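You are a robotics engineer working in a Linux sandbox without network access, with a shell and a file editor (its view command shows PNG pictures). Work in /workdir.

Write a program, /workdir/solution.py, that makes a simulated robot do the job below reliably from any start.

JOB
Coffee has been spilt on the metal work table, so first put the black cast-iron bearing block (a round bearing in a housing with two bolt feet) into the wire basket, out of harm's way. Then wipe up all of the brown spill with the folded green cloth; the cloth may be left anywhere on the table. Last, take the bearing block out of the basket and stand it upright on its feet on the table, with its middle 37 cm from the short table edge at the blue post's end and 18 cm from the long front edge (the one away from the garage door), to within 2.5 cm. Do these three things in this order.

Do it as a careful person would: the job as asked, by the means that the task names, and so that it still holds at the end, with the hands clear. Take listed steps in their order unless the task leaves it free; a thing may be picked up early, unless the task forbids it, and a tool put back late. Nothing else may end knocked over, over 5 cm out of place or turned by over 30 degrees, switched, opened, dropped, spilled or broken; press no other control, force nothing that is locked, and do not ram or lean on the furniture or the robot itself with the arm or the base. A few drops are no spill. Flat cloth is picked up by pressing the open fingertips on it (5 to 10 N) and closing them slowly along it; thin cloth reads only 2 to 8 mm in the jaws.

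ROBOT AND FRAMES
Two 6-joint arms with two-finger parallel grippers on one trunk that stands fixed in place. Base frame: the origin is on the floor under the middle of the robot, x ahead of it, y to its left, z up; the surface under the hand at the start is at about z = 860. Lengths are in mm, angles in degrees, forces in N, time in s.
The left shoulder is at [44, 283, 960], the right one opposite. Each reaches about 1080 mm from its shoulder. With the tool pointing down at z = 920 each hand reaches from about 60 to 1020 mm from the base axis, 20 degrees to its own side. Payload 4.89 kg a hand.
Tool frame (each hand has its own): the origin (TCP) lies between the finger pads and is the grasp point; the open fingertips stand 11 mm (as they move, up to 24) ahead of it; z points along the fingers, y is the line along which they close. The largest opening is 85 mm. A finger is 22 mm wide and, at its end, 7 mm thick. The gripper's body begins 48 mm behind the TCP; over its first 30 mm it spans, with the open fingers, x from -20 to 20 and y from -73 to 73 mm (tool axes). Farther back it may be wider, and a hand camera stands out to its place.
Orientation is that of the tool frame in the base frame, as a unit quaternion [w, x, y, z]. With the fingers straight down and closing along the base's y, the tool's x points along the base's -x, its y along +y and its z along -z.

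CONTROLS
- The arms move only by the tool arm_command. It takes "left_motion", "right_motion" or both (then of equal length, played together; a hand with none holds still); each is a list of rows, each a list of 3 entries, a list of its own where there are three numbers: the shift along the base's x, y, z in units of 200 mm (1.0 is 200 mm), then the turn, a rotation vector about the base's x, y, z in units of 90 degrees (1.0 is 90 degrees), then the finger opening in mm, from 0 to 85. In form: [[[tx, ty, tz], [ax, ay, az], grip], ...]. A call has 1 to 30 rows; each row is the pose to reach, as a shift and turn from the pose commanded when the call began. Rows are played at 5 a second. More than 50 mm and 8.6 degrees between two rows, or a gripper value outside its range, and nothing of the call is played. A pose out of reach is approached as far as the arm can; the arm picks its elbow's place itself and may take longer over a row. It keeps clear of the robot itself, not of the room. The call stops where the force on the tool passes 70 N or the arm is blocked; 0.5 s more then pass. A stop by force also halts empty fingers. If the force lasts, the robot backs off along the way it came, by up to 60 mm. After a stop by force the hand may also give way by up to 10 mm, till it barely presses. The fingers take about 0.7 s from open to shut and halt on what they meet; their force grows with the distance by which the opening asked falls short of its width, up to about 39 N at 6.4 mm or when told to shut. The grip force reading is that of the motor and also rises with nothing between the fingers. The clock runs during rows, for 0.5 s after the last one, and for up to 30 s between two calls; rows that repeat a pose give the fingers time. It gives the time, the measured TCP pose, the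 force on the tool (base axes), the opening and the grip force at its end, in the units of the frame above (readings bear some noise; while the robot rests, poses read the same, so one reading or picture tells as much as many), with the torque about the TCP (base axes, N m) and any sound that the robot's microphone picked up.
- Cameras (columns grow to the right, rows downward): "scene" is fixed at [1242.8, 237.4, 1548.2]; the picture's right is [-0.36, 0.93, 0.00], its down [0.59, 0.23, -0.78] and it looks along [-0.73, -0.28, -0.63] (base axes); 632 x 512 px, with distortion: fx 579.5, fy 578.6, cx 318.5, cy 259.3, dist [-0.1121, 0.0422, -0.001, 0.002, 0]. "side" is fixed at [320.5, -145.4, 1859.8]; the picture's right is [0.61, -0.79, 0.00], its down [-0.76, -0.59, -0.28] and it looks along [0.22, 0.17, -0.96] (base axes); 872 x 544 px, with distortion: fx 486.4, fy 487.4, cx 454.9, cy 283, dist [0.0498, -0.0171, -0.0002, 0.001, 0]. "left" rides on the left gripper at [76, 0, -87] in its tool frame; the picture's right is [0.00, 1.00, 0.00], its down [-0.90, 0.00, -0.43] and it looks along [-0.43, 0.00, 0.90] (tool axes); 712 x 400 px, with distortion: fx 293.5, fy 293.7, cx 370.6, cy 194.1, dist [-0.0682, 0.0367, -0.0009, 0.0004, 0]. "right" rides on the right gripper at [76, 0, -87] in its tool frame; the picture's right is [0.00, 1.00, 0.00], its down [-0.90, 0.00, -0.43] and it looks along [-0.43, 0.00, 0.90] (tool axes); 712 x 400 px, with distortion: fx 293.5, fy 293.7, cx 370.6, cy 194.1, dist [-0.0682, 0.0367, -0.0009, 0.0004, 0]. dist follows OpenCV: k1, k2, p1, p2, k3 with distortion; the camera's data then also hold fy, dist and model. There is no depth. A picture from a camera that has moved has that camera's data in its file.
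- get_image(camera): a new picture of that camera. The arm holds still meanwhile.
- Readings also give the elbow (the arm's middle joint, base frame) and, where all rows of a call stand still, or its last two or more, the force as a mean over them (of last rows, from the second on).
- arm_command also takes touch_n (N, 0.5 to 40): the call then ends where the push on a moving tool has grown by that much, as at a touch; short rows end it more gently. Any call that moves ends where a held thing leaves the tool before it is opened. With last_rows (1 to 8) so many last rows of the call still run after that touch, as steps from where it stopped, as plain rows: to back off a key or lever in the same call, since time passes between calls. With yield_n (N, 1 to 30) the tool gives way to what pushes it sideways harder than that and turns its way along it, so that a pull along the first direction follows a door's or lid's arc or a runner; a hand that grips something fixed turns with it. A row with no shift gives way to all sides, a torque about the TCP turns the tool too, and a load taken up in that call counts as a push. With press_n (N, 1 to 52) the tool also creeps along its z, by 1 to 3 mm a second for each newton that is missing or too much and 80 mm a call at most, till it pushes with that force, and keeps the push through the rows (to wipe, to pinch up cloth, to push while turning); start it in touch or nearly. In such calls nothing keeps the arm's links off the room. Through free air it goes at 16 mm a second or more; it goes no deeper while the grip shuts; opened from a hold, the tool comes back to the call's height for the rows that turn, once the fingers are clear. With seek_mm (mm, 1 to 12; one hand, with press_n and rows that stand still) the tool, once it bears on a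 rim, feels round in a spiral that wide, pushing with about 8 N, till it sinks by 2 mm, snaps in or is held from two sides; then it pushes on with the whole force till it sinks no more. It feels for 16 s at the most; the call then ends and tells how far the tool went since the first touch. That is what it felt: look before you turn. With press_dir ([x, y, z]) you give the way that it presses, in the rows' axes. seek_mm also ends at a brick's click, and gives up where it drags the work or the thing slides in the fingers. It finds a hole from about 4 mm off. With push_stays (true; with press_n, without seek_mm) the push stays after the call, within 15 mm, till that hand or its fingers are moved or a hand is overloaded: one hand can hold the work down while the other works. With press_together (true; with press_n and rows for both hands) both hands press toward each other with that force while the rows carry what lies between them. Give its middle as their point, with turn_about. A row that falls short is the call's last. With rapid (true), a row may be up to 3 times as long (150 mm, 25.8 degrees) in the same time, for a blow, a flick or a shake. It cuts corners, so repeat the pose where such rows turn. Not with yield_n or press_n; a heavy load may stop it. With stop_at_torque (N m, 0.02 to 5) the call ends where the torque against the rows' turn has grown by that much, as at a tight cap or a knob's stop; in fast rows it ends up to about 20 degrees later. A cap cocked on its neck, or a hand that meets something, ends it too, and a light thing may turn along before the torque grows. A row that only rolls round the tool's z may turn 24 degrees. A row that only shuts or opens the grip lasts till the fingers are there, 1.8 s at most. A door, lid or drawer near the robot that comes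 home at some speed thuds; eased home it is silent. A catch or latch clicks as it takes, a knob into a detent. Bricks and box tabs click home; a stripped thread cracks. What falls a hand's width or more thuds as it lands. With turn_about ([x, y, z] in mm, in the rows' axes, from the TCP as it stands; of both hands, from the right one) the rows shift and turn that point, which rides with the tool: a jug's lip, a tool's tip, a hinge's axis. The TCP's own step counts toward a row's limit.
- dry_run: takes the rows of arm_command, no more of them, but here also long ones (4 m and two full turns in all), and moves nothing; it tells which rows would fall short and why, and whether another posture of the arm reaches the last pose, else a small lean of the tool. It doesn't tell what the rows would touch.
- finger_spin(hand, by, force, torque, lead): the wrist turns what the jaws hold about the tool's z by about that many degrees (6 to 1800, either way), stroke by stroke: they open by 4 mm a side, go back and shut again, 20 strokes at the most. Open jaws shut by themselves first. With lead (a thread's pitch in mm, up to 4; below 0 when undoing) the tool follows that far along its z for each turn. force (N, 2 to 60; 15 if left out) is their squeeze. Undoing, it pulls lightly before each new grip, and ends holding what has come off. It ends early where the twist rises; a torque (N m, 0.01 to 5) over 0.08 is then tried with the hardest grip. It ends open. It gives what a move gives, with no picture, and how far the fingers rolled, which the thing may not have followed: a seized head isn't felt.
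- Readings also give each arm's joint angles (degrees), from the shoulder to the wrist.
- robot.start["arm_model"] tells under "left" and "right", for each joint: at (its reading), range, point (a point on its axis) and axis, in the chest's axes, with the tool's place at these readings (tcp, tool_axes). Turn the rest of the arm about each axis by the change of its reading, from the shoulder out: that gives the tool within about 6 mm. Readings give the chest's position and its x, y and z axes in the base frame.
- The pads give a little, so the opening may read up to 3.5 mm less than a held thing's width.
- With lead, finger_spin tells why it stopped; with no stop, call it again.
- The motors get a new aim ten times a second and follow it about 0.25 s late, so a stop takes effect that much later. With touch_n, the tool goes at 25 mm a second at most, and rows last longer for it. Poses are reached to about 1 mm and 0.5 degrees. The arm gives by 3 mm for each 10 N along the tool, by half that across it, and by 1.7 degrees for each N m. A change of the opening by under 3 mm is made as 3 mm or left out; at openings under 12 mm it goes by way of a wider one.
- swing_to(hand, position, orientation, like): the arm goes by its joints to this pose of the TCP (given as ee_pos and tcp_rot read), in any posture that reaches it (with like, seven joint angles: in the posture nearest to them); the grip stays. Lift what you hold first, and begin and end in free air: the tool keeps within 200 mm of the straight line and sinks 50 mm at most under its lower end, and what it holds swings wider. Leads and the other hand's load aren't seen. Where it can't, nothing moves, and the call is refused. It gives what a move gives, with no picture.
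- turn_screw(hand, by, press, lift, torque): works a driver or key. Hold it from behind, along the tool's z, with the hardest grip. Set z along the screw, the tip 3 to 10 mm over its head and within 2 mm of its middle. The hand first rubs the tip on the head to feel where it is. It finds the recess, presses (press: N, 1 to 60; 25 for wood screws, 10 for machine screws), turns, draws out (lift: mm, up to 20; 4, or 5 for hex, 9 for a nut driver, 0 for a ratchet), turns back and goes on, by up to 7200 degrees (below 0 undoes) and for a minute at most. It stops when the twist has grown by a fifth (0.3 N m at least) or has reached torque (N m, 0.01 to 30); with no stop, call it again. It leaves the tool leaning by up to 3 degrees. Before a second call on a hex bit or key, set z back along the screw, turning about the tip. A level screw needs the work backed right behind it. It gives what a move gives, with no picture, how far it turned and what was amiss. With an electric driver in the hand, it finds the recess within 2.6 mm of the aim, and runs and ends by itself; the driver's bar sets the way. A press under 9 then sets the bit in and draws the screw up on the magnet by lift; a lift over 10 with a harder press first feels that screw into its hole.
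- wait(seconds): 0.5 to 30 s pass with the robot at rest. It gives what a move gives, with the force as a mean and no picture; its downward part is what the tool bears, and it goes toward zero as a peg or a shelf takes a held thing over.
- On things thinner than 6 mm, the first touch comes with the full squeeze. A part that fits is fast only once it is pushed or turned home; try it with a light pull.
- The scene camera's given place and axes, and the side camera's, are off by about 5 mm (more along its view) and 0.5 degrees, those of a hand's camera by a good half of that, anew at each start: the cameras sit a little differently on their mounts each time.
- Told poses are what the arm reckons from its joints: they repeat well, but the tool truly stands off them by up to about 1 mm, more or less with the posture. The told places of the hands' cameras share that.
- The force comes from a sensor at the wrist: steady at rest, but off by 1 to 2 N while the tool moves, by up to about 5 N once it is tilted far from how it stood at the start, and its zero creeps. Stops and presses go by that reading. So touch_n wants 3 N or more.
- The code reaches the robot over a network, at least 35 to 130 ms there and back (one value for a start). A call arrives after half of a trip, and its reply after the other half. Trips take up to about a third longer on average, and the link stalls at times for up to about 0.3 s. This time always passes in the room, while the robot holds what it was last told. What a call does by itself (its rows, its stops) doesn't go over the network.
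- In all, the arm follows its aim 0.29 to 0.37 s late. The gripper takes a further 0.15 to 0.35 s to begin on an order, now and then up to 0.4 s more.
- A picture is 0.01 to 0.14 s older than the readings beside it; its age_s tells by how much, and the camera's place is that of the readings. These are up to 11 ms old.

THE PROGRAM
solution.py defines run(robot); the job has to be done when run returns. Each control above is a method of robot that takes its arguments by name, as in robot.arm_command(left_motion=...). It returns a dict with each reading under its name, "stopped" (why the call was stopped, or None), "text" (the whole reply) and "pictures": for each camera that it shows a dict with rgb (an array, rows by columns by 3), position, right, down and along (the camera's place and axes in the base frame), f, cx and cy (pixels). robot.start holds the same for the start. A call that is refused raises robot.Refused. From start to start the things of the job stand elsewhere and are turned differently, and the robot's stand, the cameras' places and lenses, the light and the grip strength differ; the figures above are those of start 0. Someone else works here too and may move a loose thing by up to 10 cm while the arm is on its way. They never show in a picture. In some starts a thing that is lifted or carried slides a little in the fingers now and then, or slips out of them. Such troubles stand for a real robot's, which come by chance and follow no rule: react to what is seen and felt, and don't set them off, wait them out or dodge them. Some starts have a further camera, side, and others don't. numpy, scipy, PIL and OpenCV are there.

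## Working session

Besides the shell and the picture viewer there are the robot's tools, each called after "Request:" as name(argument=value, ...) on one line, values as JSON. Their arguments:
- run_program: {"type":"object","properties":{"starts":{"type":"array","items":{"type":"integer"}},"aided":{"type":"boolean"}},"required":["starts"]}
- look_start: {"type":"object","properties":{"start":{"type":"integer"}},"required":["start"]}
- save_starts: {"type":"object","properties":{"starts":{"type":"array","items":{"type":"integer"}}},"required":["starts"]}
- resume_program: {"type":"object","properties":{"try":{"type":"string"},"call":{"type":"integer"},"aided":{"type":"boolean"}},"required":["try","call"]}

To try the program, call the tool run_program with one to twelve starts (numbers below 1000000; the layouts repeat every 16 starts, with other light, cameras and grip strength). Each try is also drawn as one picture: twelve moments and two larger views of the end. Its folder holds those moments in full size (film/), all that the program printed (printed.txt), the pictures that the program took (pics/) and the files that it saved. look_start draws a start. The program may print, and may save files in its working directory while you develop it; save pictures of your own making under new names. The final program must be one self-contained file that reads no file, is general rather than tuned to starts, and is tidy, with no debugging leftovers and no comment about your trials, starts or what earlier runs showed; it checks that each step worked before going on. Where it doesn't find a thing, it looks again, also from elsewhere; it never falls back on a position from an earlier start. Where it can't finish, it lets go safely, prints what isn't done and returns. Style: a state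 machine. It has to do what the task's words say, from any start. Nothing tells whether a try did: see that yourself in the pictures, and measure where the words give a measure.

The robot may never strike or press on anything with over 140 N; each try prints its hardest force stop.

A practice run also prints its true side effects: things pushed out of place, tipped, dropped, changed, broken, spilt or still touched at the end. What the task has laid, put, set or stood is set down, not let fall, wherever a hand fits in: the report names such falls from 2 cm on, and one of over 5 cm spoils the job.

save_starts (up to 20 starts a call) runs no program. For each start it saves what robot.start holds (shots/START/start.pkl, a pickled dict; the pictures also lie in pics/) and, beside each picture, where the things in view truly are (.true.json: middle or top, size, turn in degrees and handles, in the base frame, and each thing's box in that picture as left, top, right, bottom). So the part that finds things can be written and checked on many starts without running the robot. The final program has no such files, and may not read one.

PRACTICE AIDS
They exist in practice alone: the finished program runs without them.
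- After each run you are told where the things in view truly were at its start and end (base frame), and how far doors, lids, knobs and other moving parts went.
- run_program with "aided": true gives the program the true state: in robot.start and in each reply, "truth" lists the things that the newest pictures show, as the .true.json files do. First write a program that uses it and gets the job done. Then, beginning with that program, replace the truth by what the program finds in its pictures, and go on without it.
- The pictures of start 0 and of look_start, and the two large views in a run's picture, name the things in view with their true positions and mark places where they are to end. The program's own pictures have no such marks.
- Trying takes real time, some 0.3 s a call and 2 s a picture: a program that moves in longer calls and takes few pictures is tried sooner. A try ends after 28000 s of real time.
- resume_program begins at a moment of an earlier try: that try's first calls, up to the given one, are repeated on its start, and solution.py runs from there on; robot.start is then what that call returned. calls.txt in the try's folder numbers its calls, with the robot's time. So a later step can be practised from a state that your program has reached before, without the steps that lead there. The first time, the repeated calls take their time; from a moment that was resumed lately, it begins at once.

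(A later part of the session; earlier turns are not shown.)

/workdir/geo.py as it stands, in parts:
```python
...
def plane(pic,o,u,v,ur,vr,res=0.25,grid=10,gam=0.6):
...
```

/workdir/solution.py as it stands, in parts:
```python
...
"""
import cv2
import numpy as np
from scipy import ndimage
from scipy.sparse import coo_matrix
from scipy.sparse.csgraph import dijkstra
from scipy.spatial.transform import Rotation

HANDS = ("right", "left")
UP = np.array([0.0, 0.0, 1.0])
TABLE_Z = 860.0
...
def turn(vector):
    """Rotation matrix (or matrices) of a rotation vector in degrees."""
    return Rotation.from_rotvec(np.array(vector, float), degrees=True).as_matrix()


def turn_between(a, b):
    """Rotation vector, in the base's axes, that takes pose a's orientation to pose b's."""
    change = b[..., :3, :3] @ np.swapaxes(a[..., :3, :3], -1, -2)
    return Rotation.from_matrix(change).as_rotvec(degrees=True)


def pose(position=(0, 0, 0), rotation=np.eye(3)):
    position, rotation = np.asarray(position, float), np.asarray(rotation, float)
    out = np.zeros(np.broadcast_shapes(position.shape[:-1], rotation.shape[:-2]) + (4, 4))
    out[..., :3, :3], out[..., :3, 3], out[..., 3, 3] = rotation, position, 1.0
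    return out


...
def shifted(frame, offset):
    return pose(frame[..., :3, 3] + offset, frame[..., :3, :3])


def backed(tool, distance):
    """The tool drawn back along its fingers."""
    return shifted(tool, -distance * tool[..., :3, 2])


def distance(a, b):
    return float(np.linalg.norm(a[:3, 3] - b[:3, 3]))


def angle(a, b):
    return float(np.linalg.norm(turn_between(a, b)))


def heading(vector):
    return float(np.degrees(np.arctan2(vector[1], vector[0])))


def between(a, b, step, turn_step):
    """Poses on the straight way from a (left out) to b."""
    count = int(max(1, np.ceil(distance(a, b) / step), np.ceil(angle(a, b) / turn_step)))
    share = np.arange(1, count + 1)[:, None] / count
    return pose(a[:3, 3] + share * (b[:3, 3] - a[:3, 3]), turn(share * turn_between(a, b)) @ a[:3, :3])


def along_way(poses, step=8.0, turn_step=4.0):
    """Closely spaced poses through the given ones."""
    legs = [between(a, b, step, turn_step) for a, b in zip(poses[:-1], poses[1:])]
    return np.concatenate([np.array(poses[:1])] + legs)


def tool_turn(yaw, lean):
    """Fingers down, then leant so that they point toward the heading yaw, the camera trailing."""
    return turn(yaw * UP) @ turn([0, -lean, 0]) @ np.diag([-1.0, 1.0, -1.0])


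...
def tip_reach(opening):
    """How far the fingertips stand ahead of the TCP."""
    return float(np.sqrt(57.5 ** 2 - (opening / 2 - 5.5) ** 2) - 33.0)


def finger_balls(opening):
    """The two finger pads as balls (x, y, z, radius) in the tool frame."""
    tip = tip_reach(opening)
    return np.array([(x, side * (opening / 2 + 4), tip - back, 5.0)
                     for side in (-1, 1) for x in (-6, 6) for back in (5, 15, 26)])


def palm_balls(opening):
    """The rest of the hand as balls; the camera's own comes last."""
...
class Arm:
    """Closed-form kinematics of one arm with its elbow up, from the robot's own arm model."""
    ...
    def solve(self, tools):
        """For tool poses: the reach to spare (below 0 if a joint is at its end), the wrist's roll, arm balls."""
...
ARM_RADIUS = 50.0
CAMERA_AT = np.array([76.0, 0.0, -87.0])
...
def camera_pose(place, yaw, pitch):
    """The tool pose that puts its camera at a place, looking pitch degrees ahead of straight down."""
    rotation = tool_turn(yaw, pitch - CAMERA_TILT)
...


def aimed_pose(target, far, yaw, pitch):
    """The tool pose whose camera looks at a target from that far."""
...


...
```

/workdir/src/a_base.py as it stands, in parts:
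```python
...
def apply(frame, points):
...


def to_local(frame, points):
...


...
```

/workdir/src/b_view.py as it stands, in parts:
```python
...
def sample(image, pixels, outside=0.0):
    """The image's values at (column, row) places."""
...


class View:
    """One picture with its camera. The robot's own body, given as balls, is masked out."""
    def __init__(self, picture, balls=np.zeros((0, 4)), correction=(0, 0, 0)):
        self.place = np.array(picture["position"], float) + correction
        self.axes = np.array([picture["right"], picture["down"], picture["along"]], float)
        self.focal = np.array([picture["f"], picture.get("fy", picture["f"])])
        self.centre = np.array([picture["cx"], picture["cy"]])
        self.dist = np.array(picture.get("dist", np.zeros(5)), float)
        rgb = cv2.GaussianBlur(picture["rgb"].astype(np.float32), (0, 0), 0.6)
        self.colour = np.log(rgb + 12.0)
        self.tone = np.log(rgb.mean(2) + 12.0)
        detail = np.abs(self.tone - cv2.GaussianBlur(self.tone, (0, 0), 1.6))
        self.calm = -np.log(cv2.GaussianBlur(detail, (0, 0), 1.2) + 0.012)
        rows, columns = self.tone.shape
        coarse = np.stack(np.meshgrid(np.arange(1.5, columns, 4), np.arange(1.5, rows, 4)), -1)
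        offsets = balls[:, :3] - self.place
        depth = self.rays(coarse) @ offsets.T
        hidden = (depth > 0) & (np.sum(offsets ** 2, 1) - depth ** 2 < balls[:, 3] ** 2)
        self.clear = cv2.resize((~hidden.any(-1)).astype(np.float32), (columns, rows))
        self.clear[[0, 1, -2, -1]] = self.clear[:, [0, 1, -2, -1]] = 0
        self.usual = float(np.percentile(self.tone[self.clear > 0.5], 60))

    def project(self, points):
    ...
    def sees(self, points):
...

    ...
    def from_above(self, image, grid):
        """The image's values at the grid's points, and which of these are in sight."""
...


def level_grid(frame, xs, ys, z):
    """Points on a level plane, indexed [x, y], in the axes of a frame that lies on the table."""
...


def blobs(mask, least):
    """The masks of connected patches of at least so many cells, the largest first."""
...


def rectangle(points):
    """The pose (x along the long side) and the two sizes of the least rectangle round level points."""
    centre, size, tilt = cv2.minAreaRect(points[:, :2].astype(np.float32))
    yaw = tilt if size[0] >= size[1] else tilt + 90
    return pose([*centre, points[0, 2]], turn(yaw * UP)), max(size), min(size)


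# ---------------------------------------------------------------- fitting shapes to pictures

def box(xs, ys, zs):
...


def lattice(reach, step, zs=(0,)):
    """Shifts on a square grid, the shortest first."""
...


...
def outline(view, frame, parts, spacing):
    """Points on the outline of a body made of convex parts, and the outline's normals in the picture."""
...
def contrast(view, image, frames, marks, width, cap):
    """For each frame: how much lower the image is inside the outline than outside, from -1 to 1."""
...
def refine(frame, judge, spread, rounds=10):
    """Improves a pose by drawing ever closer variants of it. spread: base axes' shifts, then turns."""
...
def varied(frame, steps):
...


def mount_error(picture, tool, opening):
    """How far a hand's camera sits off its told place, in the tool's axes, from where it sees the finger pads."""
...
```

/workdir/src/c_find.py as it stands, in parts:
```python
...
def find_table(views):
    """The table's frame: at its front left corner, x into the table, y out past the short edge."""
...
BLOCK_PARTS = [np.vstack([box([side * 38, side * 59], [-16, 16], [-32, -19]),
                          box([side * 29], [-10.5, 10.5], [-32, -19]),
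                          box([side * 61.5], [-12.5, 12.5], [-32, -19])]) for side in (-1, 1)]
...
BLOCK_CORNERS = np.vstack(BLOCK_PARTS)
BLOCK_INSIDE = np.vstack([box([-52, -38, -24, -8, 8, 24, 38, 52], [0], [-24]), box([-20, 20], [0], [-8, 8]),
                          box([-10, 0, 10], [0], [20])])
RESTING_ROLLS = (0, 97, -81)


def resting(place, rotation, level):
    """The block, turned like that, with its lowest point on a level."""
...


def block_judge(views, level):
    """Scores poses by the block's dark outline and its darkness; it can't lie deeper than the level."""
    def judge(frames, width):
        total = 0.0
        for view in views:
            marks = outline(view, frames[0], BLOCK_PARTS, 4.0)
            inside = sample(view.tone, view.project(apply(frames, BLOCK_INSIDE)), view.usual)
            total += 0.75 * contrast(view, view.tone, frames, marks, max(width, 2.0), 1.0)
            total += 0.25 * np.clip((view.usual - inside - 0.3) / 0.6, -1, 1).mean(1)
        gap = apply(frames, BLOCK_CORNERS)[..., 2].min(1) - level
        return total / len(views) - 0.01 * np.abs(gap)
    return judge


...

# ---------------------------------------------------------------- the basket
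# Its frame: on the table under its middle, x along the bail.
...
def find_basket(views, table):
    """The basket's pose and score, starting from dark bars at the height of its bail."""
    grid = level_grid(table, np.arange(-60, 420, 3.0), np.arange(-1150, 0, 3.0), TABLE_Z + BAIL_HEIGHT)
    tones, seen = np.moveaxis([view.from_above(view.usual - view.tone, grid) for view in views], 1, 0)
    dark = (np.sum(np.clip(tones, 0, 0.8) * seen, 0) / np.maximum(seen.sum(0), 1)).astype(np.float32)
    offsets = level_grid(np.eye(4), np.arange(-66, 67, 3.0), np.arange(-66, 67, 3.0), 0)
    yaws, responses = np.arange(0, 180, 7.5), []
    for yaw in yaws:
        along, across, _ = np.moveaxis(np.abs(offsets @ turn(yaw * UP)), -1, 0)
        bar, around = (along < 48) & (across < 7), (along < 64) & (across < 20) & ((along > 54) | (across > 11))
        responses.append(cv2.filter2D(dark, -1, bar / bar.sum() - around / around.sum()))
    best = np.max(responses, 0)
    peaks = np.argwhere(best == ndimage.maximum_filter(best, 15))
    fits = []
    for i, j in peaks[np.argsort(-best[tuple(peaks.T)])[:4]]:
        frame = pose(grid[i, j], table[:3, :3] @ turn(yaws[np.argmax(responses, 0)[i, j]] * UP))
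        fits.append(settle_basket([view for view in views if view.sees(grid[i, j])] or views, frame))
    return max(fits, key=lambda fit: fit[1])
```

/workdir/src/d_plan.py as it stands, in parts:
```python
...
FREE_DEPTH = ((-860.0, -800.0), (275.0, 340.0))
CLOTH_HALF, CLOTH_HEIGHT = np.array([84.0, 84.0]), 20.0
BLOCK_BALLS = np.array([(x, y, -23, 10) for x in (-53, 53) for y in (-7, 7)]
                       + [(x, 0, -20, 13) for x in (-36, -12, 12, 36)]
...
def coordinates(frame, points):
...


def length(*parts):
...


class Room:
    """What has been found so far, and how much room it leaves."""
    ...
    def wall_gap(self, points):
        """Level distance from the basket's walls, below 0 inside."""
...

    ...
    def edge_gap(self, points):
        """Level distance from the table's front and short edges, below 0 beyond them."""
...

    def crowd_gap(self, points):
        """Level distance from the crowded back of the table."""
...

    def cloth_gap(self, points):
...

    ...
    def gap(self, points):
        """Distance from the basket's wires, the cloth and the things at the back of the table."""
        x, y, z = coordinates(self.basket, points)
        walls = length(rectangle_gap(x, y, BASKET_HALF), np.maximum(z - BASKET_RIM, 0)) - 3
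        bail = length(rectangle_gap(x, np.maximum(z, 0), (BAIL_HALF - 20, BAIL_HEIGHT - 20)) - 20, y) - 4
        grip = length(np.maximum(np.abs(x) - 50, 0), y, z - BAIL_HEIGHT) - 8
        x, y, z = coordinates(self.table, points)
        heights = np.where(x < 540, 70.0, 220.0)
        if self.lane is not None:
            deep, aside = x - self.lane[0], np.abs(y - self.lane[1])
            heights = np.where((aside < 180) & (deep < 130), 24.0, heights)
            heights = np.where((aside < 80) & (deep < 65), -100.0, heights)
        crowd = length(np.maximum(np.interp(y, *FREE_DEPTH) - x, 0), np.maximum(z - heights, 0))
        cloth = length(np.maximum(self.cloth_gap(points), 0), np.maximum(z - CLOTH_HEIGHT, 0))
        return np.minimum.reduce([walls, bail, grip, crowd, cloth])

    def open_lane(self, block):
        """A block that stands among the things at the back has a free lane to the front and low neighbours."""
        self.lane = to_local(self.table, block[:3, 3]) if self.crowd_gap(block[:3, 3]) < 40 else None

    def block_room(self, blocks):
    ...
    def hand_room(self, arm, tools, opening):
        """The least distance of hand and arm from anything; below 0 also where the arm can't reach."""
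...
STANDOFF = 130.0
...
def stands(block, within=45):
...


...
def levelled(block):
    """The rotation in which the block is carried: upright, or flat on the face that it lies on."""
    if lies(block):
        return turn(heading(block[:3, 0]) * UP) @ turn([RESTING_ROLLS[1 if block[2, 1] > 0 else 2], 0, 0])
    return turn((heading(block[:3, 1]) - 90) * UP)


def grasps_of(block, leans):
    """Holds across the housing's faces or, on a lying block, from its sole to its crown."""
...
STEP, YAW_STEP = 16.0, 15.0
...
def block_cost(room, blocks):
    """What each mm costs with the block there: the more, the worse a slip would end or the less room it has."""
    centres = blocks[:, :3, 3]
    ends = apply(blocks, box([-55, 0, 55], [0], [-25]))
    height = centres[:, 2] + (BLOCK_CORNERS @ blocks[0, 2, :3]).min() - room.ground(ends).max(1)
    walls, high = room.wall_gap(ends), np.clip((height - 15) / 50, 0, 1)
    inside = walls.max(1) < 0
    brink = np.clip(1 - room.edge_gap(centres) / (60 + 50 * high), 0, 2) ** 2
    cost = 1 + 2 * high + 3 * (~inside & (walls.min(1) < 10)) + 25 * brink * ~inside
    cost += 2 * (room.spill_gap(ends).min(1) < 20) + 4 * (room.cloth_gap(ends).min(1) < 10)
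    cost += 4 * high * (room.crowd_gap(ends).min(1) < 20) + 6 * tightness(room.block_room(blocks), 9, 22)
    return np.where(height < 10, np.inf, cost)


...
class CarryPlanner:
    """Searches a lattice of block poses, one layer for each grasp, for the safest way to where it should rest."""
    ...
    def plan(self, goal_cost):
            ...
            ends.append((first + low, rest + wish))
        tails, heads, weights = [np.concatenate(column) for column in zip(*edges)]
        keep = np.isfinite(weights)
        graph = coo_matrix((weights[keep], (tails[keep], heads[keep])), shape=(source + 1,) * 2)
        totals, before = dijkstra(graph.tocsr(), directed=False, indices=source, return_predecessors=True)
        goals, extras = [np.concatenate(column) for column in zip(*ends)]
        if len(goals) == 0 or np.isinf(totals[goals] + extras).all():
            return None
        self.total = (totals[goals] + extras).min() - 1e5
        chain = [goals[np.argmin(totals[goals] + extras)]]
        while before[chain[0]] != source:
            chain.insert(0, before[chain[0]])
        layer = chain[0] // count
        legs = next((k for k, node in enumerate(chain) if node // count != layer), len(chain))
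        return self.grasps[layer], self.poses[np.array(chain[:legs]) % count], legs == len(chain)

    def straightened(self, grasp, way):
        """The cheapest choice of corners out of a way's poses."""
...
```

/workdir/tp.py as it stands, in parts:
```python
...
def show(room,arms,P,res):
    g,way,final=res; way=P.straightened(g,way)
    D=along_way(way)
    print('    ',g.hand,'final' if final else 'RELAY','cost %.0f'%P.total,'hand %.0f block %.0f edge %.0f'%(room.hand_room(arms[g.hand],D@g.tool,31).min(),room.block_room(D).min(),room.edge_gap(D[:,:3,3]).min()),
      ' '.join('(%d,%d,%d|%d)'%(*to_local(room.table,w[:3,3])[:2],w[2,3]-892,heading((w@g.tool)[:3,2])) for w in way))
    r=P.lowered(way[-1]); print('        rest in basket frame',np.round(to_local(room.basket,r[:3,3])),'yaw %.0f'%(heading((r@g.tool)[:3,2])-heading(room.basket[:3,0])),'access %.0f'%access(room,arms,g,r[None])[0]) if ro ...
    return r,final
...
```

```bash
cd /workdir && python3 - <<'E'
s=open('src/d_plan.py').read()
i=s.index("        heights = np.where(x < 540"); j=s.index("        cloth = length(")
s=s[:i]+'''        heights, lane = np.where(x < 540, 70.0, 220.0), -np.inf
        if self.lane is not None:
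            back, middle, half = self.lane
            lane = np.minimum(back - x, half - np.abs(y - middle))
            heights = np.where(lane > -95, 24.0, heights)
        crowd = np.maximum(lane, length(np.maximum(np.interp(y, *FREE_DEPTH) - x, 0), np.maximum(z - heights, 0)))
'''+s[j:]
s=s.replace('''        self.lane = to_local(self.table, block[:3, 3]) if self.crowd_gap(block[:3, 3]) < 40 else None
''','''        corners = apply(block, BLOCK_CORNERS)
        x, y, _ = coordinates(self.table, corners)
        crowded = self.crowd_gap(corners).min() < 20
        self.lane = (x.max() + 26, (y.max() + y.min()) / 2, np.ptp(y) / 2 + 26) if crowded else None
''')
open('src/d_plan.py','w').write(s)
E
time python3 tp.py 0 2 3 4 5 6 7 8 9 10 11 12 13 14 15 | grep -v "rest in"
```

```text
0 basket [ 109. -643.] 103 table [440. 364.]
     left final cost 2430 hand 9 block 11 edge 109 (436,-353,15|-91) (339,-359,15|-122) (279,-455,15|-107) (222,-567,96|-107) (117,-608,96|-152) (109,-643,29|-136)
    t 1.6 0.6 0.2 97946
     left final cost 1888 hand 9 block 11 edge 109 (109,-643,29|-137) (117,-608,96|-152) (212,-520,96|-92) (216,-470,15|-92) (179,-380,15|-92)
    t 1.2 0.4 0.1 71570
2 basket [ 130. -624.] 90 table [490. 414.]
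     left final cost 2460 hand 12 block 14 edge 82 (434,-352,15|-90) (306,-352,15|-90) (226,-416,15|-45) (130,-416,15|-30) (98,-416,73|-60) (82,-432,96|-75) (82,-464,96|-75) (82,-512,96|-45) (130,-576,96|0) (130,-624,29|0)
     left final cost 2016 hand 12 block 14 edge 82 (130,-624,29|0) (130,-576,96|0) (82,-512,96|-45) (82,-464,96|-75) (82,-432,96|-75) (178,-368,15|-75)
3 basket [ 111. -609.] 27 table [490. 364.]
     left final cost 1949 hand 13 block 17 edge 111 (431,-356,15|-93) (338,-349,15|-32) (252,-393,15|-18) (159,-458,96|-18) (132,-580,96|-48) (125,-601,73|-63) (111,-609,29|-63)
     left final cost 1424 hand 13 block 17 edge 111 (111,-609,29|-62) (125,-601,73|-62) (132,-580,96|-47) (159,-458,96|-17) (173,-379,15|-17)
4 basket [ 116. -621.] 5 table [390. 314.]
     left final cost 1994 hand 13 block 15 edge 116 (412,-338,15|-85) (299,-331,15|-54) (270,-366,15|-54) (217,-499,96|-40) (146,-602,96|-70) (131,-619,73|-85) (116,-621,29|-85)
     left final cost 1470 hand 13 block 16 edge 116 (116,-621,29|-85) (131,-619,96|-85) (200,-485,96|-40) (190,-373,15|-40)
5 basket [ 130. -624.] 90 table [390. 414.]
     left final cost 2409 hand 9 block 11 edge 130 (418,-368,15|-90) (338,-368,15|-120) (290,-432,15|-105) (258,-528,96|-105) (146,-576,96|-165) (130,-624,29|-150)
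     left final cost 1883 hand 13 block 17 edge 130 (130,-624,29|-150) (130,-592,29|179) (130,-576,96|179) (210,-496,96|-150) (210,-448,96|-150) (178,-368,15|-135)
6 basket [  96. -603.] 4 table [490. 364.]
     left final cost 1893 hand 13 block 16 edge 96 (431,-354,15|-86) (287,-365,15|-41) (199,-483,96|-41) (126,-584,96|-71) (111,-601,73|-86) (96,-603,29|-86)
     left final cost 1447 hand 13 block 18 edge 96 (96,-603,29|-86) (111,-601,73|-86) (126,-584,96|-71) (185,-500,96|-41) (181,-452,96|-41) (176,-372,15|-41)
7 basket [ 101. -615.] 66 table [440. 414.]
     right final cost 2158 hand 13 block 15 edge 101 (426,-356,15|96) (304,-355,15|96) (279,-449,15|96) (247,-522,96|110) (227,-566,96|110) (128,-592,96|141) (107,-600,73|156) (101,-615,29|156)
     right final cost 1613 hand 12 block 16 edge 95 (101,-615,29|-24) (120,-571,96|-24) (94,-472,96|-69) (99,-421,96|-69) (175,-368,15|-54)
8 basket [ 130. -624.] 90 table [440. 314.]
     left final cost 2484 hand 12 block 14 edge 82 (418,-336,15|-90) (306,-336,15|-90) (226,-416,15|-45) (130,-416,15|-30) (98,-416,73|-60) (82,-432,96|-75) (82,-464,96|-75) (82,-512,96|-45) (130,-576,96|0) (130,-624,29|0)
     right final cost 2016 hand 12 block 14 edge 82 (130,-624,29|0) (130,-576,96|0) (82,-512,96|-45) (82,-464,96|-75) (82,-432,96|-75) (178,-368,15|-75)
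9 basket [ 113. -634.] 14 table [440. 414.]
     left final cost 1986 hand 13 block 17 edge 113 (439,-354,15|-91) (291,-358,15|-45) (225,-424,15|-45) (194,-498,96|-31) (140,-610,96|-61) (128,-630,73|-76) (113,-634,29|-76)
     left final cost 1464 hand 13 block 17 edge 113 (113,-634,29|-76) (128,-630,73|-76) (140,-610,96|-61) (194,-498,96|-31) (179,-370,15|-31)
10 basket [ 112. -623.] 82 table [440. 364.]
     right final cost 2325 hand 13 block 10 edge 119 (428,-328,15|96) (296,-341,15|111) (240,-398,15|111) (224,-509,96|126) (202,-554,96|141) (134,-577,96|156) (118,-575,29|156)
     right final cost 1574 hand 9 block 21 edge 119 (118,-575,96|156) (184,-568,96|141) (220,-541,96|126) (229,-477,96|126) (179,-373,15|126)
11 basket [  96. -610.] 103 table [440. 364.]
     left final cost 2001 hand 10 block 18 edge 85 (430,-352,15|-92) (333,-358,15|-122) (261,-473,15|-122) (237,-511,96|-122) (85,-563,96|-167) (88,-578,29|-152)
     left final cost 1532 hand 10 block 17 edge 85 (88,-578,29|-152) (85,-563,96|-167) (148,-482,96|-152) (153,-432,96|-167) (173,-378,15|-137)
12 basket [ 128. -636.] 92 table [440. 364.]
     left final cost 2763 hand 12 block 18 edge 75 (405,-338,15|-88) (309,-341,15|-88) (136,-427,15|-133) (104,-428,96|-117) (75,-493,96|-72) (93,-557,96|-28) (126,-588,96|1) (128,-636,29|1)
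     left final cost 2169 hand 12 block 18 edge 76 (128,-636,29|2) (126,-588,96|2) (93,-557,96|-28) (75,-509,96|-58) (89,-445,96|-103) (183,-377,15|-118)
13 basket [ 118. -639.] 96 table [390. 364.]
     left final cost 2511 hand 9 block 11 edge 118 (425,-349,15|-84) (345,-357,15|-129) (274,-445,15|-114) (235,-530,96|-99) (130,-605,96|-159) (118,-639,29|-144)
     left final cost 1887 hand 9 block 11 edge 118 (118,-639,29|-144) (128,-589,96|-159) (184,-503,96|-144) (179,-455,96|-144) (170,-376,15|-144)
14 basket [ 121. -608.] 124 table [440. 364.]
     left final cost 1964 hand 10 block 16 edge 121 (421,-366,15|-86) (328,-371,15|-116) (275,-465,15|-116) (240,-527,96|-116) (121,-608,96|-146) (121,-608,29|-131)
     left final cost 1506 hand 10 block 18 edge 94 (121,-608,29|-131) (94,-568,96|-146) (129,-505,96|-146) (146,-417,96|-176) (177,-376,15|-146)
15 basket [ 125. -612.] 65 table [390. 414.]
     left final cost 2194 hand 12 block 15 edge 107 (425,-346,15|-84) (396,-332,15|-70) (290,-371,15|-9) (205,-402,15|-9) (120,-433,96|-39) (106,-462,96|-55) (145,-568,96|-24) (125,-612,29|-24)
     right final cost 1538 hand 12 block 15 edge 107 (125,-612,29|-25) (145,-568,96|-25) (106,-462,96|-55) (120,-433,96|-40) (182,-374,15|-40)
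MB 514.234375
real	0m56.747s
user	0m52.588s
sys	0m3.555s
```

```bash
cd /workdir && python3 - <<'E'
s=open('src/b_view.py').read()
s=s.replace("""        detail = np.abs(""","""        self.pale = self.colour @ np.float32([0.5, -1, 0.5])
        detail = np.abs(""")
open('src/b_view.py','w').write(s)

s=open('src/c_find.py').read()
i=s.index('def block_judge'); j=s.index('# ---------------------------------------------------------------- the basket')
s=s[:i]+'''def block_likeness(views, frames, width):
    """Scores poses by the block's dark outline and by its darkness."""
    total = 0.0
    for view in views:
        marks = outline(view, frames[0], BLOCK_PARTS, 4.0)
        inside = sample(view.tone, view.project(apply(frames, BLOCK_INSIDE)), view.usual)
        total += 0.75 * contrast(view, view.tone, frames, marks, max(width, 2.0), 1.0)
        total += 0.25 * np.clip((view.usual - inside - 0.3) / 0.6, -1, 1).mean(1)
    return total / len(views)


def settle_block(views, frame, level):
    """Refines a pose of the block as it rests on a level, trying the ring on both of its sides."""
    def judge(frames, width):
        gap = apply(frames, BLOCK_CORNERS)[..., 2].min(1) - level
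        tilt = np.degrees(np.arccos(np.clip(frames[:, 2, 2], -1, 1)))
        return block_likeness(views, frames, width) - 0.01 * np.abs(gap) - 0.004 * np.minimum(tilt, 8)

    fits = [refine(resting(frame[:3, 3], frame[:3, :3] @ turn(flip * UP), level), judge, (4, 4, 2, 5, 5, 5))
            for flip in (0, 180)]
    return max(fits, key=lambda fit: fit[1])


def search_block(views, spot, level):
    """The best pose of the block about a spot, whether it stands, lies or leans, and its score."""
    shifts, rough = lattice(24, 6), []
    for roll, pitch in ATTITUDES:
        for yaw in range(0, 360, 15):
            rotation = turn(yaw * UP) @ turn([0, pitch, 0]) @ turn([roll, 0, 0])
            frames = shifted(resting(spot, rotation, level), shifts)
            scores = block_likeness(views, frames, 5.0)
            rough.append((frames[scores.argmax()], scores.max(), (roll, pitch)))
    rough.sort(key=lambda guess: -guess[1])
    chosen = rough[:3] + [next(guess for guess in rough if guess[2] == attitude) for attitude in ATTITUDES[:3]]
    return max((settle_block(views, guess[0], level) for guess in chosen), key=lambda fit: fit[1])


def held_block(view, tool, block):
    """The block between the fingers, where it can only slide and turn in the pads' plane."""
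    def judge(frames, width):
        return block_likeness([view], tool @ frames, width)

    start = np.linalg.inv(tool) @ block
    fits = [refine(shifted(start, [0, 0, out]), judge, (spread, 0, spread, 0, 1.5 * spread, 0))
            for out, spread in ((0, 1.5), (6, 6))]
    frame, score = max(fits, key=lambda fit: fit[1])
    return tool @ frame, score


def dark_spots(views, grid, most):
    """Places of the grid (4 mm wide) that are dark over some width in the views that see them."""
    tones, seen = np.moveaxis([view.from_above(view.usual - view.tone, grid) for view in views], 1, 0)
    dark = ndimage.gaussian_filter(np.sum(np.clip(tones, 0, 1) * seen, 0) / np.maximum(seen.sum(0), 1), 3.5)
    peaks = (dark == ndimage.maximum_filter(dark, 9)) & (dark > 0.4)
    return grid[peaks][np.argsort(-dark[peaks])[:most]]


'''+s[j:]
s=s.replace("RESTING_ROLLS = (0, 97, -81)\n","ATTITUDES = [(0, 0), (97, 0), (-81, 0), (45, 0), (-45, 0), (0, 30), (0, -30), (90, 30), (-90, 30)]\n")
s=s.replace("[:4]]:\n        frame = pose(grid","[:8]]:\n        frame = pose(grid")
s+='''

# ---------------------------------------------------------------- the cloth and the spill

CLOTH_HALF, CLOTH_HEIGHT = np.array([82.0, 82.0]), 20.0
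CLOTH_BODY = box([-81, 81], [-81, 81], [4, 17])


def find_cloth(view, table):
    """The pose of the largest green patch, taken as a square pad, or None."""
    grid = level_grid(table, np.arange(-100, 520, 3.0), np.arange(-1000, 100, 3.0), TABLE_Z + 15)
    pale, seen = view.from_above(view.pale, grid)
    patches = blobs(seen & (pale < np.median(view.pale) - 0.25), 700)
    if not patches:
        return None
    centre, _, yaw = cv2.minAreaRect(grid[patches[0]][:, :2].astype(np.float32))

    def judge(frames, width):
        return contrast(view, view.pale, frames, outline(view, frames[0], [CLOTH_BODY], 8.0), max(width, 5.0), 0.4)

    frame, score = refine(pose([*centre, TABLE_Z], turn(yaw * UP)), judge, (15, 15, 0, 0, 0, 6))
    return frame if score > 0.4 else None


def find_spill(view, table):
    """The brown points on the free front of the table."""
    grid = level_grid(table, np.arange(8, 330, 2.0), np.arange(-800, -8, 2.0), TABLE_Z)
    colour, seen = view.from_above(view.colour, grid)
    if not seen.any():
        return np.zeros((0, 3))
    tint = colour - np.median(colour[seen], 0)
    brown = seen & (tint[..., 0] - tint[..., 2] > 0.25) & (tint[..., 0] - tint[..., 1] > 0.08)
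    return grid[np.any([np.zeros_like(brown)] + blobs(brown, 4), 0)]
'''
open('src/c_find.py','w').write(s)

s=open('src/b_view.py').read()
i=s.index('def rectangle('); j=s.index('# ---------------------------------------------------------------- fitting')
s=s[:i]+s[j:]
open('src/b_view.py','w').write(s)

s=open('src/d_plan.py').read()
s=s.replace("CLOTH_HALF, CLOTH_HEIGHT = np.array([84.0, 84.0]), 20.0\n","")
s=s.replace("turn([RESTING_ROLLS[1 if block[2, 1] > 0 else 2], 0, 0])","turn([ATTITUDES[1 if block[2, 1] > 0 else 2][0], 0, 0])")
s=s.replace("cost = 1 + 2 * high + 3","cost = 1 + 4 * high + 3")
s=s.replace("        self.total = (totals[goals] + extras).min() - 1e5\n","")
s+='''

# ---------------------------------------------------------------- planning an empty hand's way

def free_way(room, arm, start, target, opening, block, trail):
    """Corners of a short way for an empty hand that keeps clear of things, or None."""
    nodes = [start, target] + list(trail)
    for end in (start, target):
        nodes += [backed(end, 70), backed(end, 150)]
        nodes += [shifted(end, (height - end[2, 3]) * UP) for height in (1130, 1200) if height > end[2, 3]]
    for x, y in ((480, arm.base[1] / 2), (650, arm.base[1] / 4)):
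        nodes.append(pose([x, y, 1190], tool_turn(heading([x, y] - arm.base[:2]), 15)))

    def clearance(tools):
        free = room.hand_room(arm, tools, opening)
        if block is None:
            return free
        return np.minimum(free, np.linalg.norm(tools[:, :3, 3] - block[:3, 3], axis=1) - 85)

    rooms = clearance(np.array(nodes))
    lengths = np.zeros((len(nodes), len(nodes)))
    for i, j in zip(*np.triu_indices(len(nodes), 1)):
        least = clearance(between(nodes[i], nodes[j], 10.0, 4.0)).min()
        if least >= min(12, rooms[i] - 2 if i < 2 else 12, rooms[j] - 2 if j < 2 else 12):
            span = np.hypot(distance(nodes[i], nodes[j]), 3 * angle(nodes[i], nodes[j]))
            lengths[i, j] = 100 + span * (1 + 2 * np.clip(1 - least / 45, 0, 2))
    totals, before = dijkstra(lengths, directed=False, indices=1, return_predecessors=True)
    if np.isinf(totals[0]):
        return None
    way = [before[0]]
    while way[-1] != 1:
        way.append(before[way[-1]])
    return [nodes[k] for k in way]
'''
open('src/d_plan.py','w').write(s)
s=open('tp.py').read()
s=s.replace("'cost %.0f'%P.total,","")
open('tp.py','w').write(s)
E
cat > src/e_body.py <<'E'
# ---------------------------------------------------------------- moving and looking

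class Setback(Exception):
    """A step didn't come out as it should."""


class Body:
    """The robot's latest readings, its moves and its cameras."""

    def __init__(self, robot):
        self.robot, self.reading = robot, robot.start
        self.arms = {hand: Arm(robot.start, hand) for hand in HANDS}
        self.openings = dict.fromkeys(HANDS, 85.0)
        self.mounts = {hand: [] for hand in HANDS}
        self.trails = {hand: [] for hand in HANDS}

    def tool(self, hand):
        w, x, y, z = self.reading[hand + "_tcp_rot"]
        return pose(self.reading[hand + "_ee_pos"], Rotation.from_quat([x, y, z, w]).as_matrix())

    def width(self, hand):
        return float(np.clip(self.reading[hand + "_gripper_width"], 0, 85))

    def lift_force(self, hand):
        return float(self.reading[hand + "_contact_force"][2])

    def play(self, hand, poses, **options):
        """Runs through poses, one to a row, and tells why the robot stopped, if it did."""
        for first in range(0, len(poses), 30):
            now = self.tool(hand)
            rows = [[((aim[:3, 3] - now[:3, 3]) / 200).tolist(), (turn_between(now, aim) / 90).tolist(),
                     self.openings[hand]] for aim in poses[first:first + 30]]
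            self.reading = self.robot.arm_command(**{hand + "_motion": rows}, **options)
            if self.reading["stopped"]:
                break
        return self.reading["stopped"]

    def move(self, hand, target, speed=200.0, **options):
        """Goes straight to a pose, easing in and out."""
        start = self.tool(hand)
        self.trails[hand] = self.trails[hand][-5:] + [start]
        rows = max(distance(start, target) / (speed / 5), angle(start, target) / min(speed / 20, 7.5))
        count = int(np.ceil(rows)) + (0 if options else 2)
        paces = np.minimum(np.minimum(np.arange(count) + 1, count - np.arange(count)), 1 if options else 3)
        share = (np.cumsum(paces) / paces.sum())[:, None]
        poses = varied(start, share * np.r_[target[:3, 3] - start[:3, 3], turn_between(start, target)])
        return self.play(hand, poses, **options)

    def go(self, hand, target, speed=200.0):
        """A move through free air, which has to arrive."""
        stopped = self.move(hand, target, speed)
        if stopped or distance(self.tool(hand), target) > 10:
            raise Setback(f"the {hand} hand didn't arrive ({stopped})")

    def grip(self, hand, opening):
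        if opening != self.openings[hand]:
            self.openings[hand] = float(opening)
            self.play(hand, [self.tool(hand)] * 6)

    def balls(self, camera):
        """Both arms as balls that hide things from a camera."""
        balls = []
        for hand in HANDS:
            tool, own = self.tool(hand), hand == camera
            parts = np.vstack([finger_balls(self.width(hand)), palm_balls(self.width(hand))])
            parts = parts[parts[:, 0] < 45] if own else parts
            links = self.arms[hand].solve(tool)[2]
            balls += [np.column_stack([apply(tool, parts[:, :3]), parts[:, 3] + (2 if own else 15)]),
                      np.column_stack([links, np.full(len(links), ARM_RADIUS + 15)])]
        return np.vstack(balls)

    def look(self, camera):
        picture = self.robot.get_image(camera=camera)["pictures"][camera]
        if camera not in HANDS:
            return View(picture, self.balls(camera))
        tool, known = self.tool(camera), self.mounts[camera]
        if len(known) < 3 and self.width(camera) > 80:
            error = mount_error(picture, tool, self.width(camera))
            known += [] if error is None else [error]
        return View(picture, self.balls(camera), tool[:3, :3] @ np.median(known or [np.zeros(3)], 0))
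E
cat > src/f_job.py <<'E'
# ---------------------------------------------------------------- the job

PARKED = {"right": camera_pose([480, -560, 1340], 20, 14), "left": camera_pose([480, 430, 1320], -20, 14)}
SURVEYS = [("right", (530, -380, 1400), 14), ("left", (560, 260, 1330), 8),
           ("right", (540, -170, 1380), 12), ("left", (600, 90, 1280), 14)]
TASKS = ["put the bearing block into the basket", "wipe up the spill", "stand the bearing block on its spot"]
STOW, WIPE, STAND = range(3)
CARRY_SPEED = 110.0
SURE_BLOCK, SURE_BASKET = 0.55, 0.55


class Job:
    """The state machine. Each state is a method that checks its own result and returns the next state."""

    def __init__(self, robot):
        self.robot, self.body = robot, Body(robot)
        self.task = STOW
        self.room = self.block = self.grasp = self.hold = None
        self.hints, self.way = [], []
        self.set_down = False
        self.surveys = 0

    def run(self):
        state, visits = self.survey, {}
        limits = {self.survey: 8, self.recover: 12, self.wipe: 8}
        while state is not None:
            visits[state] = visits.get(state, 0) + 1
            if visits[state] > limits.get(state, 30):
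                state = self.give_up
            try:
                state = state()
            except (Setback, self.robot.Refused) as setback:
                print(f"{state.__name__}: {setback}")
                state = None if state == self.give_up else self.recover

    # ------------------------------------------------------------ getting about

    def travel(self, hand, target):
        """Brings an empty hand to a pose, the other one being out of the way."""
        other = HANDS[1 - HANDS.index(hand)]
        for mover, aim in ((other, PARKED[other]), (hand, target)):
            now = self.body.tool(mover)
            if distance(now, aim) < 5 and angle(now, aim) < 2:
                continue
            way = [aim] if self.room is None else free_way(
                self.room, self.body.arms[mover], now, aim, self.body.width(mover), self.block, self.body.trails[mover])
            if way is None:
                raise Setback(f"no free way for the {mover} hand")
            for corner in way:
                self.body.go(mover, corner)

    def look_at(self, spot, wish):
        """A close view of a spot from a free place with a clear sight; wish(yaw, pitch) adds to a view's cost."""
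        options = [(hand, yaw, pitch, far) for hand in HANDS for yaw in range(-180, 180, 20)
                   for pitch in (10, 25, 40) for far in (260, 330, 400)]
        costs = []
        for hand, yaw, pitch, far in options:
            tool = aimed_pose(spot, far, yaw, pitch)
            sight = np.linspace(apply(tool, [CAMERA_AT])[0], spot, 30)[:-3]
            free = self.room.hand_room(self.body.arms[hand], tool[None], 85)[0]
            hidden = 12 * max(0, 35 - self.room.gap(sight[sight[:, 2] > TABLE_Z + 75]).min())
            effort = 0.25 * distance(self.body.tool(hand), tool) + 0.5 * angle(self.body.tool(hand), tool)
            costs.append(far + hidden + effort + wish(yaw, pitch) if free > 30 else np.inf)
        if np.isinf(min(costs)):
            raise Setback("no place to look from")
        hand, yaw, pitch, far = options[int(np.argmin(costs))]
        self.travel(hand, aimed_pose(spot, far, yaw, pitch))
        return self.body.look(hand), yaw

    def ground(self, point):
        return float(self.room.ground(point[:3, 3] if point.ndim == 2 else point))

    def block_near(self, views, spot):
        """The block's best fit within a hand's width or two of a spot."""
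        steps = np.arange(-160, 161, 4.0)
        grid = level_grid(pose(spot), steps, steps, TABLE_Z + 25)
        fits = [search_block(views, dark, self.ground(dark)) for dark in dark_spots(views, grid, 4)]
        return max(fits, key=lambda fit: fit[1], default=(None, 0.0))

    # ------------------------------------------------------------ finding things

    def survey(self):
        """Looks over the table from above, each time from somewhat other places."""
        if self.room is None:
            for hand in HANDS:
                tool = self.body.tool(hand)
                self.body.go(hand, shifted(tool, max(0, 1200 - tool[2, 3]) * UP))
        offset = np.array([(0, 0, 0), (-50, -60, 10), (30, 50, -30)][self.surveys % 3])
        self.surveys += 1
        views = []
        for hand, place, pitch in sorted(SURVEYS, reverse=True):
            self.travel(hand, camera_pose(place + offset, 0, pitch))
            self.body.grip(hand, 85)
            views.append(self.body.look(hand))
        table = find_table(views) if self.room is None else self.room.table
        if table is None:
            return self.survey
        basket, score = find_basket(views, table)
        cloth = next((found for found in (find_cloth(view, table) for view in views[::-1]) if found is not None), None)
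        if score < SURE_BASKET or cloth is None:
            return self.survey
        spill = find_spill(views[-1], table) if self.task != STAND else np.zeros((0, 3))
        self.room = Room(table, basket, cloth, spill)
        grid = level_grid(table, np.arange(0, 560, 4.0), np.arange(-1000, 0, 4.0), TABLE_Z + 25)
        fits = [search_block([view for view in views if view.sees(dark)] or views, dark, self.ground(dark))
                for dark in dark_spots(views, grid, 8)]
        self.hints = [fit[0][:3, 3] for fit in sorted(fits, key=lambda fit: -fit[1])[:3]]
        return self.wipe if self.task == WIPE else self.locate

    def locate(self):
        """Looks closely, from two sides, where the block is thought to be."""
        if not self.hints:
            return self.survey
        spot = self.hints.pop(0)
        first, first_yaw = self.look_at(spot, lambda yaw, pitch: 2 * abs(pitch - 25))
        block, score = self.block_near([first], spot)
        if score < SURE_BLOCK - 0.1:
            return self.locate
        axis = heading(block[:3, 0])
        second, _ = self.look_at(block[:3, 3], lambda yaw, pitch: 4 * (40 - pitch) + 150 * abs(
            np.sin(np.radians(yaw - axis))) + 200 * max(0, np.cos(np.radians(yaw - first_yaw)) - 0.4))
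        block, score = search_block([first, second], block[:3, 3], self.ground(block))
        if score < SURE_BLOCK:
            return self.locate
        self.block = block
        return self.choose

    # ------------------------------------------------------------ moving the block

    def choose(self):
        """Judges where the block is, and plans its next move."""
        room, block = self.room, self.block
        self.hints = [block[:3, 3]]
        room.open_lane(block)
        stowed = room.wall_gap(apply(block, BLOCK_CORNERS)).max() < 6
        if self.task == STOW and stowed and self.set_down:
            self.task = WIPE
            return self.wipe
        if self.task == STAND and stands(block, 8) and np.linalg.norm((block[:3, 3] - room.spot)[:2]) < 9:
            return self.finish
        for leans in ((40,), (25, 10), (52, -15)):
            planner = CarryPlanner(room, self.body.arms, block, grasps_of(block, leans))
            plan = planner.plan(self.basket_cost if self.task == STOW else self.spot_cost)
            if plan is not None:
                self.grasp, way, final = plan
                if final and self.task == STAND:
                    way[-1, :2, 3] = room.spot[:2]
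                self.way = planner.straightened(self.grasp, way)
                return self.pick
        raise Setback("found no way to move the block")

    def basket_cost(self, rests):
        centres = rests[:, :3, 3]
        off_middle = np.linalg.norm((centres - self.room.basket[:3, 3])[:, :2], axis=1)
        return np.where(self.room.wall_gap(centres) < -20, 3 * off_middle, np.inf)

    def spot_cost(self, rests):
        miss = np.linalg.norm((rests[:, :3, 3] - self.room.spot)[:, :2], axis=1)
        return np.where(miss < 0.75 * STEP, miss, np.inf)

    def pick(self):
        """Comes up to the block, looking on the way whether it is still there, and grips it."""
        body, grasp, hand, planned = self.body, self.grasp, self.grasp.hand, self.block
        self.travel(hand, backed(planned @ grasp.tool, STANDOFF))
        body.grip(hand, grasp.opening)
        for back in (55, 0):
            block, score = settle_block([body.look(hand)], self.block, self.ground(self.block))
            if score < SURE_BLOCK - 0.1 or distance(block, planned) > 12 or angle(block, planned) > 14:
                body.go(hand, backed(planned @ grasp.tool, STANDOFF), 100)
                self.block = block
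                return self.choose if score > SURE_BLOCK and back else self.locate
            self.block = block
            if body.move(hand, backed(block @ grasp.tool, back), 80 if back else 25, **({} if back else {"touch_n": 6})):
                body.go(hand, backed(block @ grasp.tool, STANDOFF), 100)
                return self.locate
        body.grip(hand, 0)
        self.hold, self.set_down = np.linalg.inv(self.block) @ body.tool(hand), False
        return self.carry if abs(body.width(hand) - grasp.width) < 5 else self.let_go

    def carry(self):
        """Takes the block along its way leg by leg, watching how it sits in the fingers."""
        body, hand = self.body, self.grasp.hand
        while self.way:
            self.hints = [self.block[:3, 3]]
            body.move(hand, self.way[0] @ self.hold, CARRY_SPEED)
            self.block = body.tool(hand) @ np.linalg.inv(self.hold)
            self.hints = [(self.hints[0] + self.block[:3, 3]) / 2]
            if body.width(hand) < 15:
                return self.let_go
            self.block, _ = held_block(body.look(hand), body.tool(hand), self.block)
            self.hold = np.linalg.inv(self.block) @ body.tool(hand)
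            self.way.pop(0)
        return self.put_down

    def put_down(self):
        """Lowers the block till the table or the basket's floor takes its weight."""
        body, hand = self.body, self.grasp.hand
        rest = resting(self.block[:3, 3], levelled(self.block), self.ground(self.block))
        body.move(hand, shifted(rest, 7 * UP) @ self.hold, 60)
        self.set_down = bool(body.move(hand, shifted(rest, -12 * UP) @ self.hold, 10, touch_n=4))
        self.block = body.tool(hand) @ np.linalg.inv(self.hold)
        self.hints = [self.block[:3, 3]]
        return self.let_go

    def let_go(self):
        """Opens the fingers, draws back along them and sees how the block was left."""
        body, hand = self.body, self.grasp.hand
        self.hold = None
        body.grip(hand, self.grasp.opening)
        backs = np.array([backed(body.tool(hand), back) for back in np.linspace(10, STANDOFF, 13)])
        free = np.cumprod(self.room.hand_room(body.arms[hand], backs, self.grasp.opening) > 2).sum()
        if free:
            body.go(hand, backs[free - 1], 100)
        block, score = settle_block([body.look(hand)], self.block, self.ground(self.block))
        if not self.set_down or score < SURE_BLOCK:
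            self.block = None
            return self.locate
        self.block = block
        return self.choose

    # ------------------------------------------------------------ wiping

    def cloth_place(self, wish):
        """The place nearest to a wished one where the cloth lies on the table and touches nothing."""
        room = self.room
        places = wish + lattice(120, 6)
        rim = box(np.linspace(-1, 1, 7), np.linspace(-1, 1, 7), [0]) * [*CLOTH_HALF, 0] @ room.cloth[:3, :3].T
        points = places[:, None] + rim
        free = np.minimum.reduce([room.wall_gap(points) - 20, room.crowd_gap(points) - 15, room.edge_gap(points)])
        return places[np.argmax(np.minimum(free.min(1), 0))]

    def wipe(self):
        """Presses the fingertips on the cloth and slides it to the spill, round over it and away again."""
        body, room = self.body, self.room
        if len(room.spill) == 0:
            return self.inspect
        middle = (room.spill.max(0) + room.spill.min(0)) / 2
        over = pose(UP * (CLOTH_HEIGHT + tip_reach(85)), tool_turn(0, 0))
        hand = max(HANDS, key=lambda side: (min(body.arms[side].solve(shifted(over, place))[0] for place in (
            middle, room.cloth[:3, 3])) > 20, side == "left"))
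        self.travel(hand, shifted(over, room.cloth[:3, 3] + 150 * UP))
        body.grip(hand, 85)
        for height in (60, 12):
            cloth = find_cloth(body.look(hand), room.table)
            if cloth is None:
                return self.survey
            room.cloth = cloth
            body.go(hand, shifted(over, cloth[:3, 3] + height * UP), 120)
        body.move(hand, shifted(over, room.cloth[:3, 3] - 10 * UP), 15, touch_n=5)
        start = body.tool(hand)
        circle = [middle + 32 * np.array([np.cos(a), np.sin(a), 0]) for a in np.radians(np.arange(90, 811, 30))]
        aside = apply(room.table, [[170, -115, 0]])[0]
        places = [self.cloth_place(place) for place in [middle] + circle + [middle, aside]]
        corners = [start] + [pose([*place[:2], start[2, 3]], start[:3, :3]) for place in places]
        strokes = along_way(corners, 18.0)[1:]
        for first in range(0, len(strokes), 28):
            part = strokes[first:first + 28].copy()
            part[:, 2, 3] = body.tool(hand)[2, 3]
            if body.play(hand, np.concatenate([part[:1] * 0 + body.tool(hand)] * 2 + [part]), press_n=11):
                break
        room.cloth = pose([*body.tool(hand)[:2, 3], TABLE_Z], room.cloth[:3, :3])
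        body.go(hand, shifted(body.tool(hand), 150 * UP))
        return self.inspect

    def inspect(self):
        """Looks for what is left of the spill, and at the cloth and the basket."""
        room = self.room
        middle = room.spill.mean(0) if len(room.spill) else room.spot
        self.travel("left", camera_pose([middle[0] - 60, middle[1] + 30, 1260], 0, 8))
        view = self.body.look("left")
        cloth = find_cloth(view, room.table)
        if cloth is None:
            return self.survey
        room.cloth = cloth
        left = find_spill(view, room.table)
        room.spill = left[(room.cloth_gap(left) > 8) & (room.wall_gap(left) > 0)]
        if len(room.spill):
            return self.wipe
        self.task = STAND
        return self.locate

    # ------------------------------------------------------------ ending

    def recover(self):
        """After a setback: puts down what is held and looks at everything anew."""
        if self.hold is not None:
            return self.put_down
        return self.survey

    def finish(self):
        self.task = len(TASKS)
        self.travel("left", PARKED["left"])
        print("Done.")

    def give_up(self):
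        print("Not done: " + "; ".join(TASKS[self.task:]))
        if self.hold is not None:
            self.put_down()
            self.let_go()
        self.travel("left", PARKED["left"])


def run(robot):
    Job(robot).run()
E
cat > src/z_dev.py <<'E'


# ================= development shim
import pickle, time, traceback, os
_look, _play, _run = Body.look, Body.play, Job.run
_N = [0]; JOB = [None]
def _fmt(T): return '%s yaw %.0f tilt %.0f roll %.0f' % (np.round(T[:3, 3]).astype(int), heading(T[:3, 0]), np.degrees(np.arccos(np.clip(T[2, 2], -1, 1))), np.degrees(np.arcsin(np.clip(T[2,1],-1,1))))
class _Tap:
    def __init__(s, r): s.r = r; s.start = r.start; s.Refused = r.Refused; s.last = None
    def arm_command(s, **k): return s.r.arm_command(**k)
    def get_image(s, **k):
        s.last = s.r.get_image(**k); return s.last
def look(self, camera):
    v = _look(self, camera); r = self.robot.last; p = dict(r['pictures'][camera]); j = JOB[0]
    p['position'] = v.place; p['rgb'] = cv2.imencode('.png', p['rgb'])[1]
    tr = {t['name'][:5]: t for t in r.get('truth', []) if 'centre' in t}
    pickle.dump(dict(pic=p, balls=self.balls(camera), cam=camera, tool=self.tool(camera) if camera in HANDS else None, truth=tr, block=j.block, hold=j.hold,
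                     room=None if j.room is None else dict(j.room.__dict__), state=j.state), open('L%03d.pkl' % _N[0], 'wb'))
    print('   look %d %s' % (_N[0], camera), *['%s %s y%s t%s' % (k, [round(a) for a in tr[k]['centre']], tr[k].get('yaw'), tr[k].get('tilt')) for k in ('black', 'wire ', 'folde') if k in tr])
    _N[0] += 1
    return v
def play(self, hand, poses, **o):
    s = _play(self, hand, poses, **o); T = self.tool(hand)
    print('   t%.1f %s n%d %s yaw %.0f err %.1f w %.1f f %s %s %s %s' % (self.reading['clock'], hand[0], len(poses), np.round(T[:3, 3]).astype(int), heading(-T[:3, 0] + T[:3, 2]), distance(T, poses[-1]), self.width(hand), self.reading[hand + '_contact_force'], o or '', (s or '')[:40], self.reading.get('sound') or ''))
    return s
Body.look, Body.play = look, play
def _wrap(name):
    f = globals()[name]
    def g(*a, **k):
        r = f(*a, **k)
        if JOB[0].state != 'survey' and not _DEPTH[0] or name == 'find_basket':
            print('      %s' % name, _fmt(r[0]), '%.2f' % r[1])
        return r
    def h(*a, **k):
        _DEPTH[0] += 1
        try: r = f(*a, **k)
        finally: _DEPTH[0] -= 1
        if not _DEPTH[0] and r[0] is not None: print('      %s' % name, _fmt(r[0]), '%.2f' % r[1])
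        return r
    globals()[name] = h
_DEPTH = [0]
for _n in ('search_block', 'settle_block', 'held_block', 'find_basket', 'settle_basket'): _wrap(_n)
def _state(name):
    f = getattr(Job, name)
    def g(self):
        self.state = name; print('== %s (task %d)' % (name, self.task))
        r = f(self)
        if name == 'choose' and r == self.pick: print('      way', self.grasp.hand, *['(%d,%d,%d|%d)' % (*w[:3, 3], heading((w @ self.grasp.tool)[:3, 2])) for w in self.way])
        if name in ('survey', 'inspect') and self.room is not None: print('      table', self.room.table[:2, 3].round(), 'spot', self.room.spot[:2].round(), 'cloth', _fmt(self.room.cloth), 'spill', len(self.room.spill), self.room.spill.mean(0).round() if len(self.room.spill) else '')
        return r
    g.__name__ = name
    setattr(Job, name, g)
for _n in [n for n in ('survey locate choose pick carry put_down let_go wipe inspect recover finish give_up stand_up back_out').split() if hasattr(Job, n)]: _state(_n)
def run(robot):
    JOB[0] = j = Job(_Tap(robot)); j.state = ''
    if 'HOOK' in globals(): HOOK(j)
    try: j.run()
    except Exception: print(traceback.format_exc())
E
cat > build.sh <<'E'
#!/bin/bash
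cd /workdir
python3 - "$@" <<'P'
import glob,sys
parts=[open(f).read().strip('\n') for f in sorted(glob.glob('src/[a-y]_*.py'))]
s='\n\n\n'.join(parts)+'\n'
if len(sys.argv)>1:
    import re
    s+=open('src/z_dev.py').read()
    s=s.replace("import cv2\n","import cv2\nimport builtins\n_LOG=open('log.txt','w')\ndef print(*a):\n    builtins.print(*a,file=_LOG,flush=True)\n    if a and str(a[0]).startswith(('Done','Not done','Trace')): builtins.print(*a)\n",1)
    for f in sys.argv[2:]: s+=open(f).read()
open('solution.py','w').write(s)
P
python3 -m py_compile solution.py
E
chmod +x build.sh; ./build.sh dev; wc -l solution.py
```

```text
1314 solution.py
```

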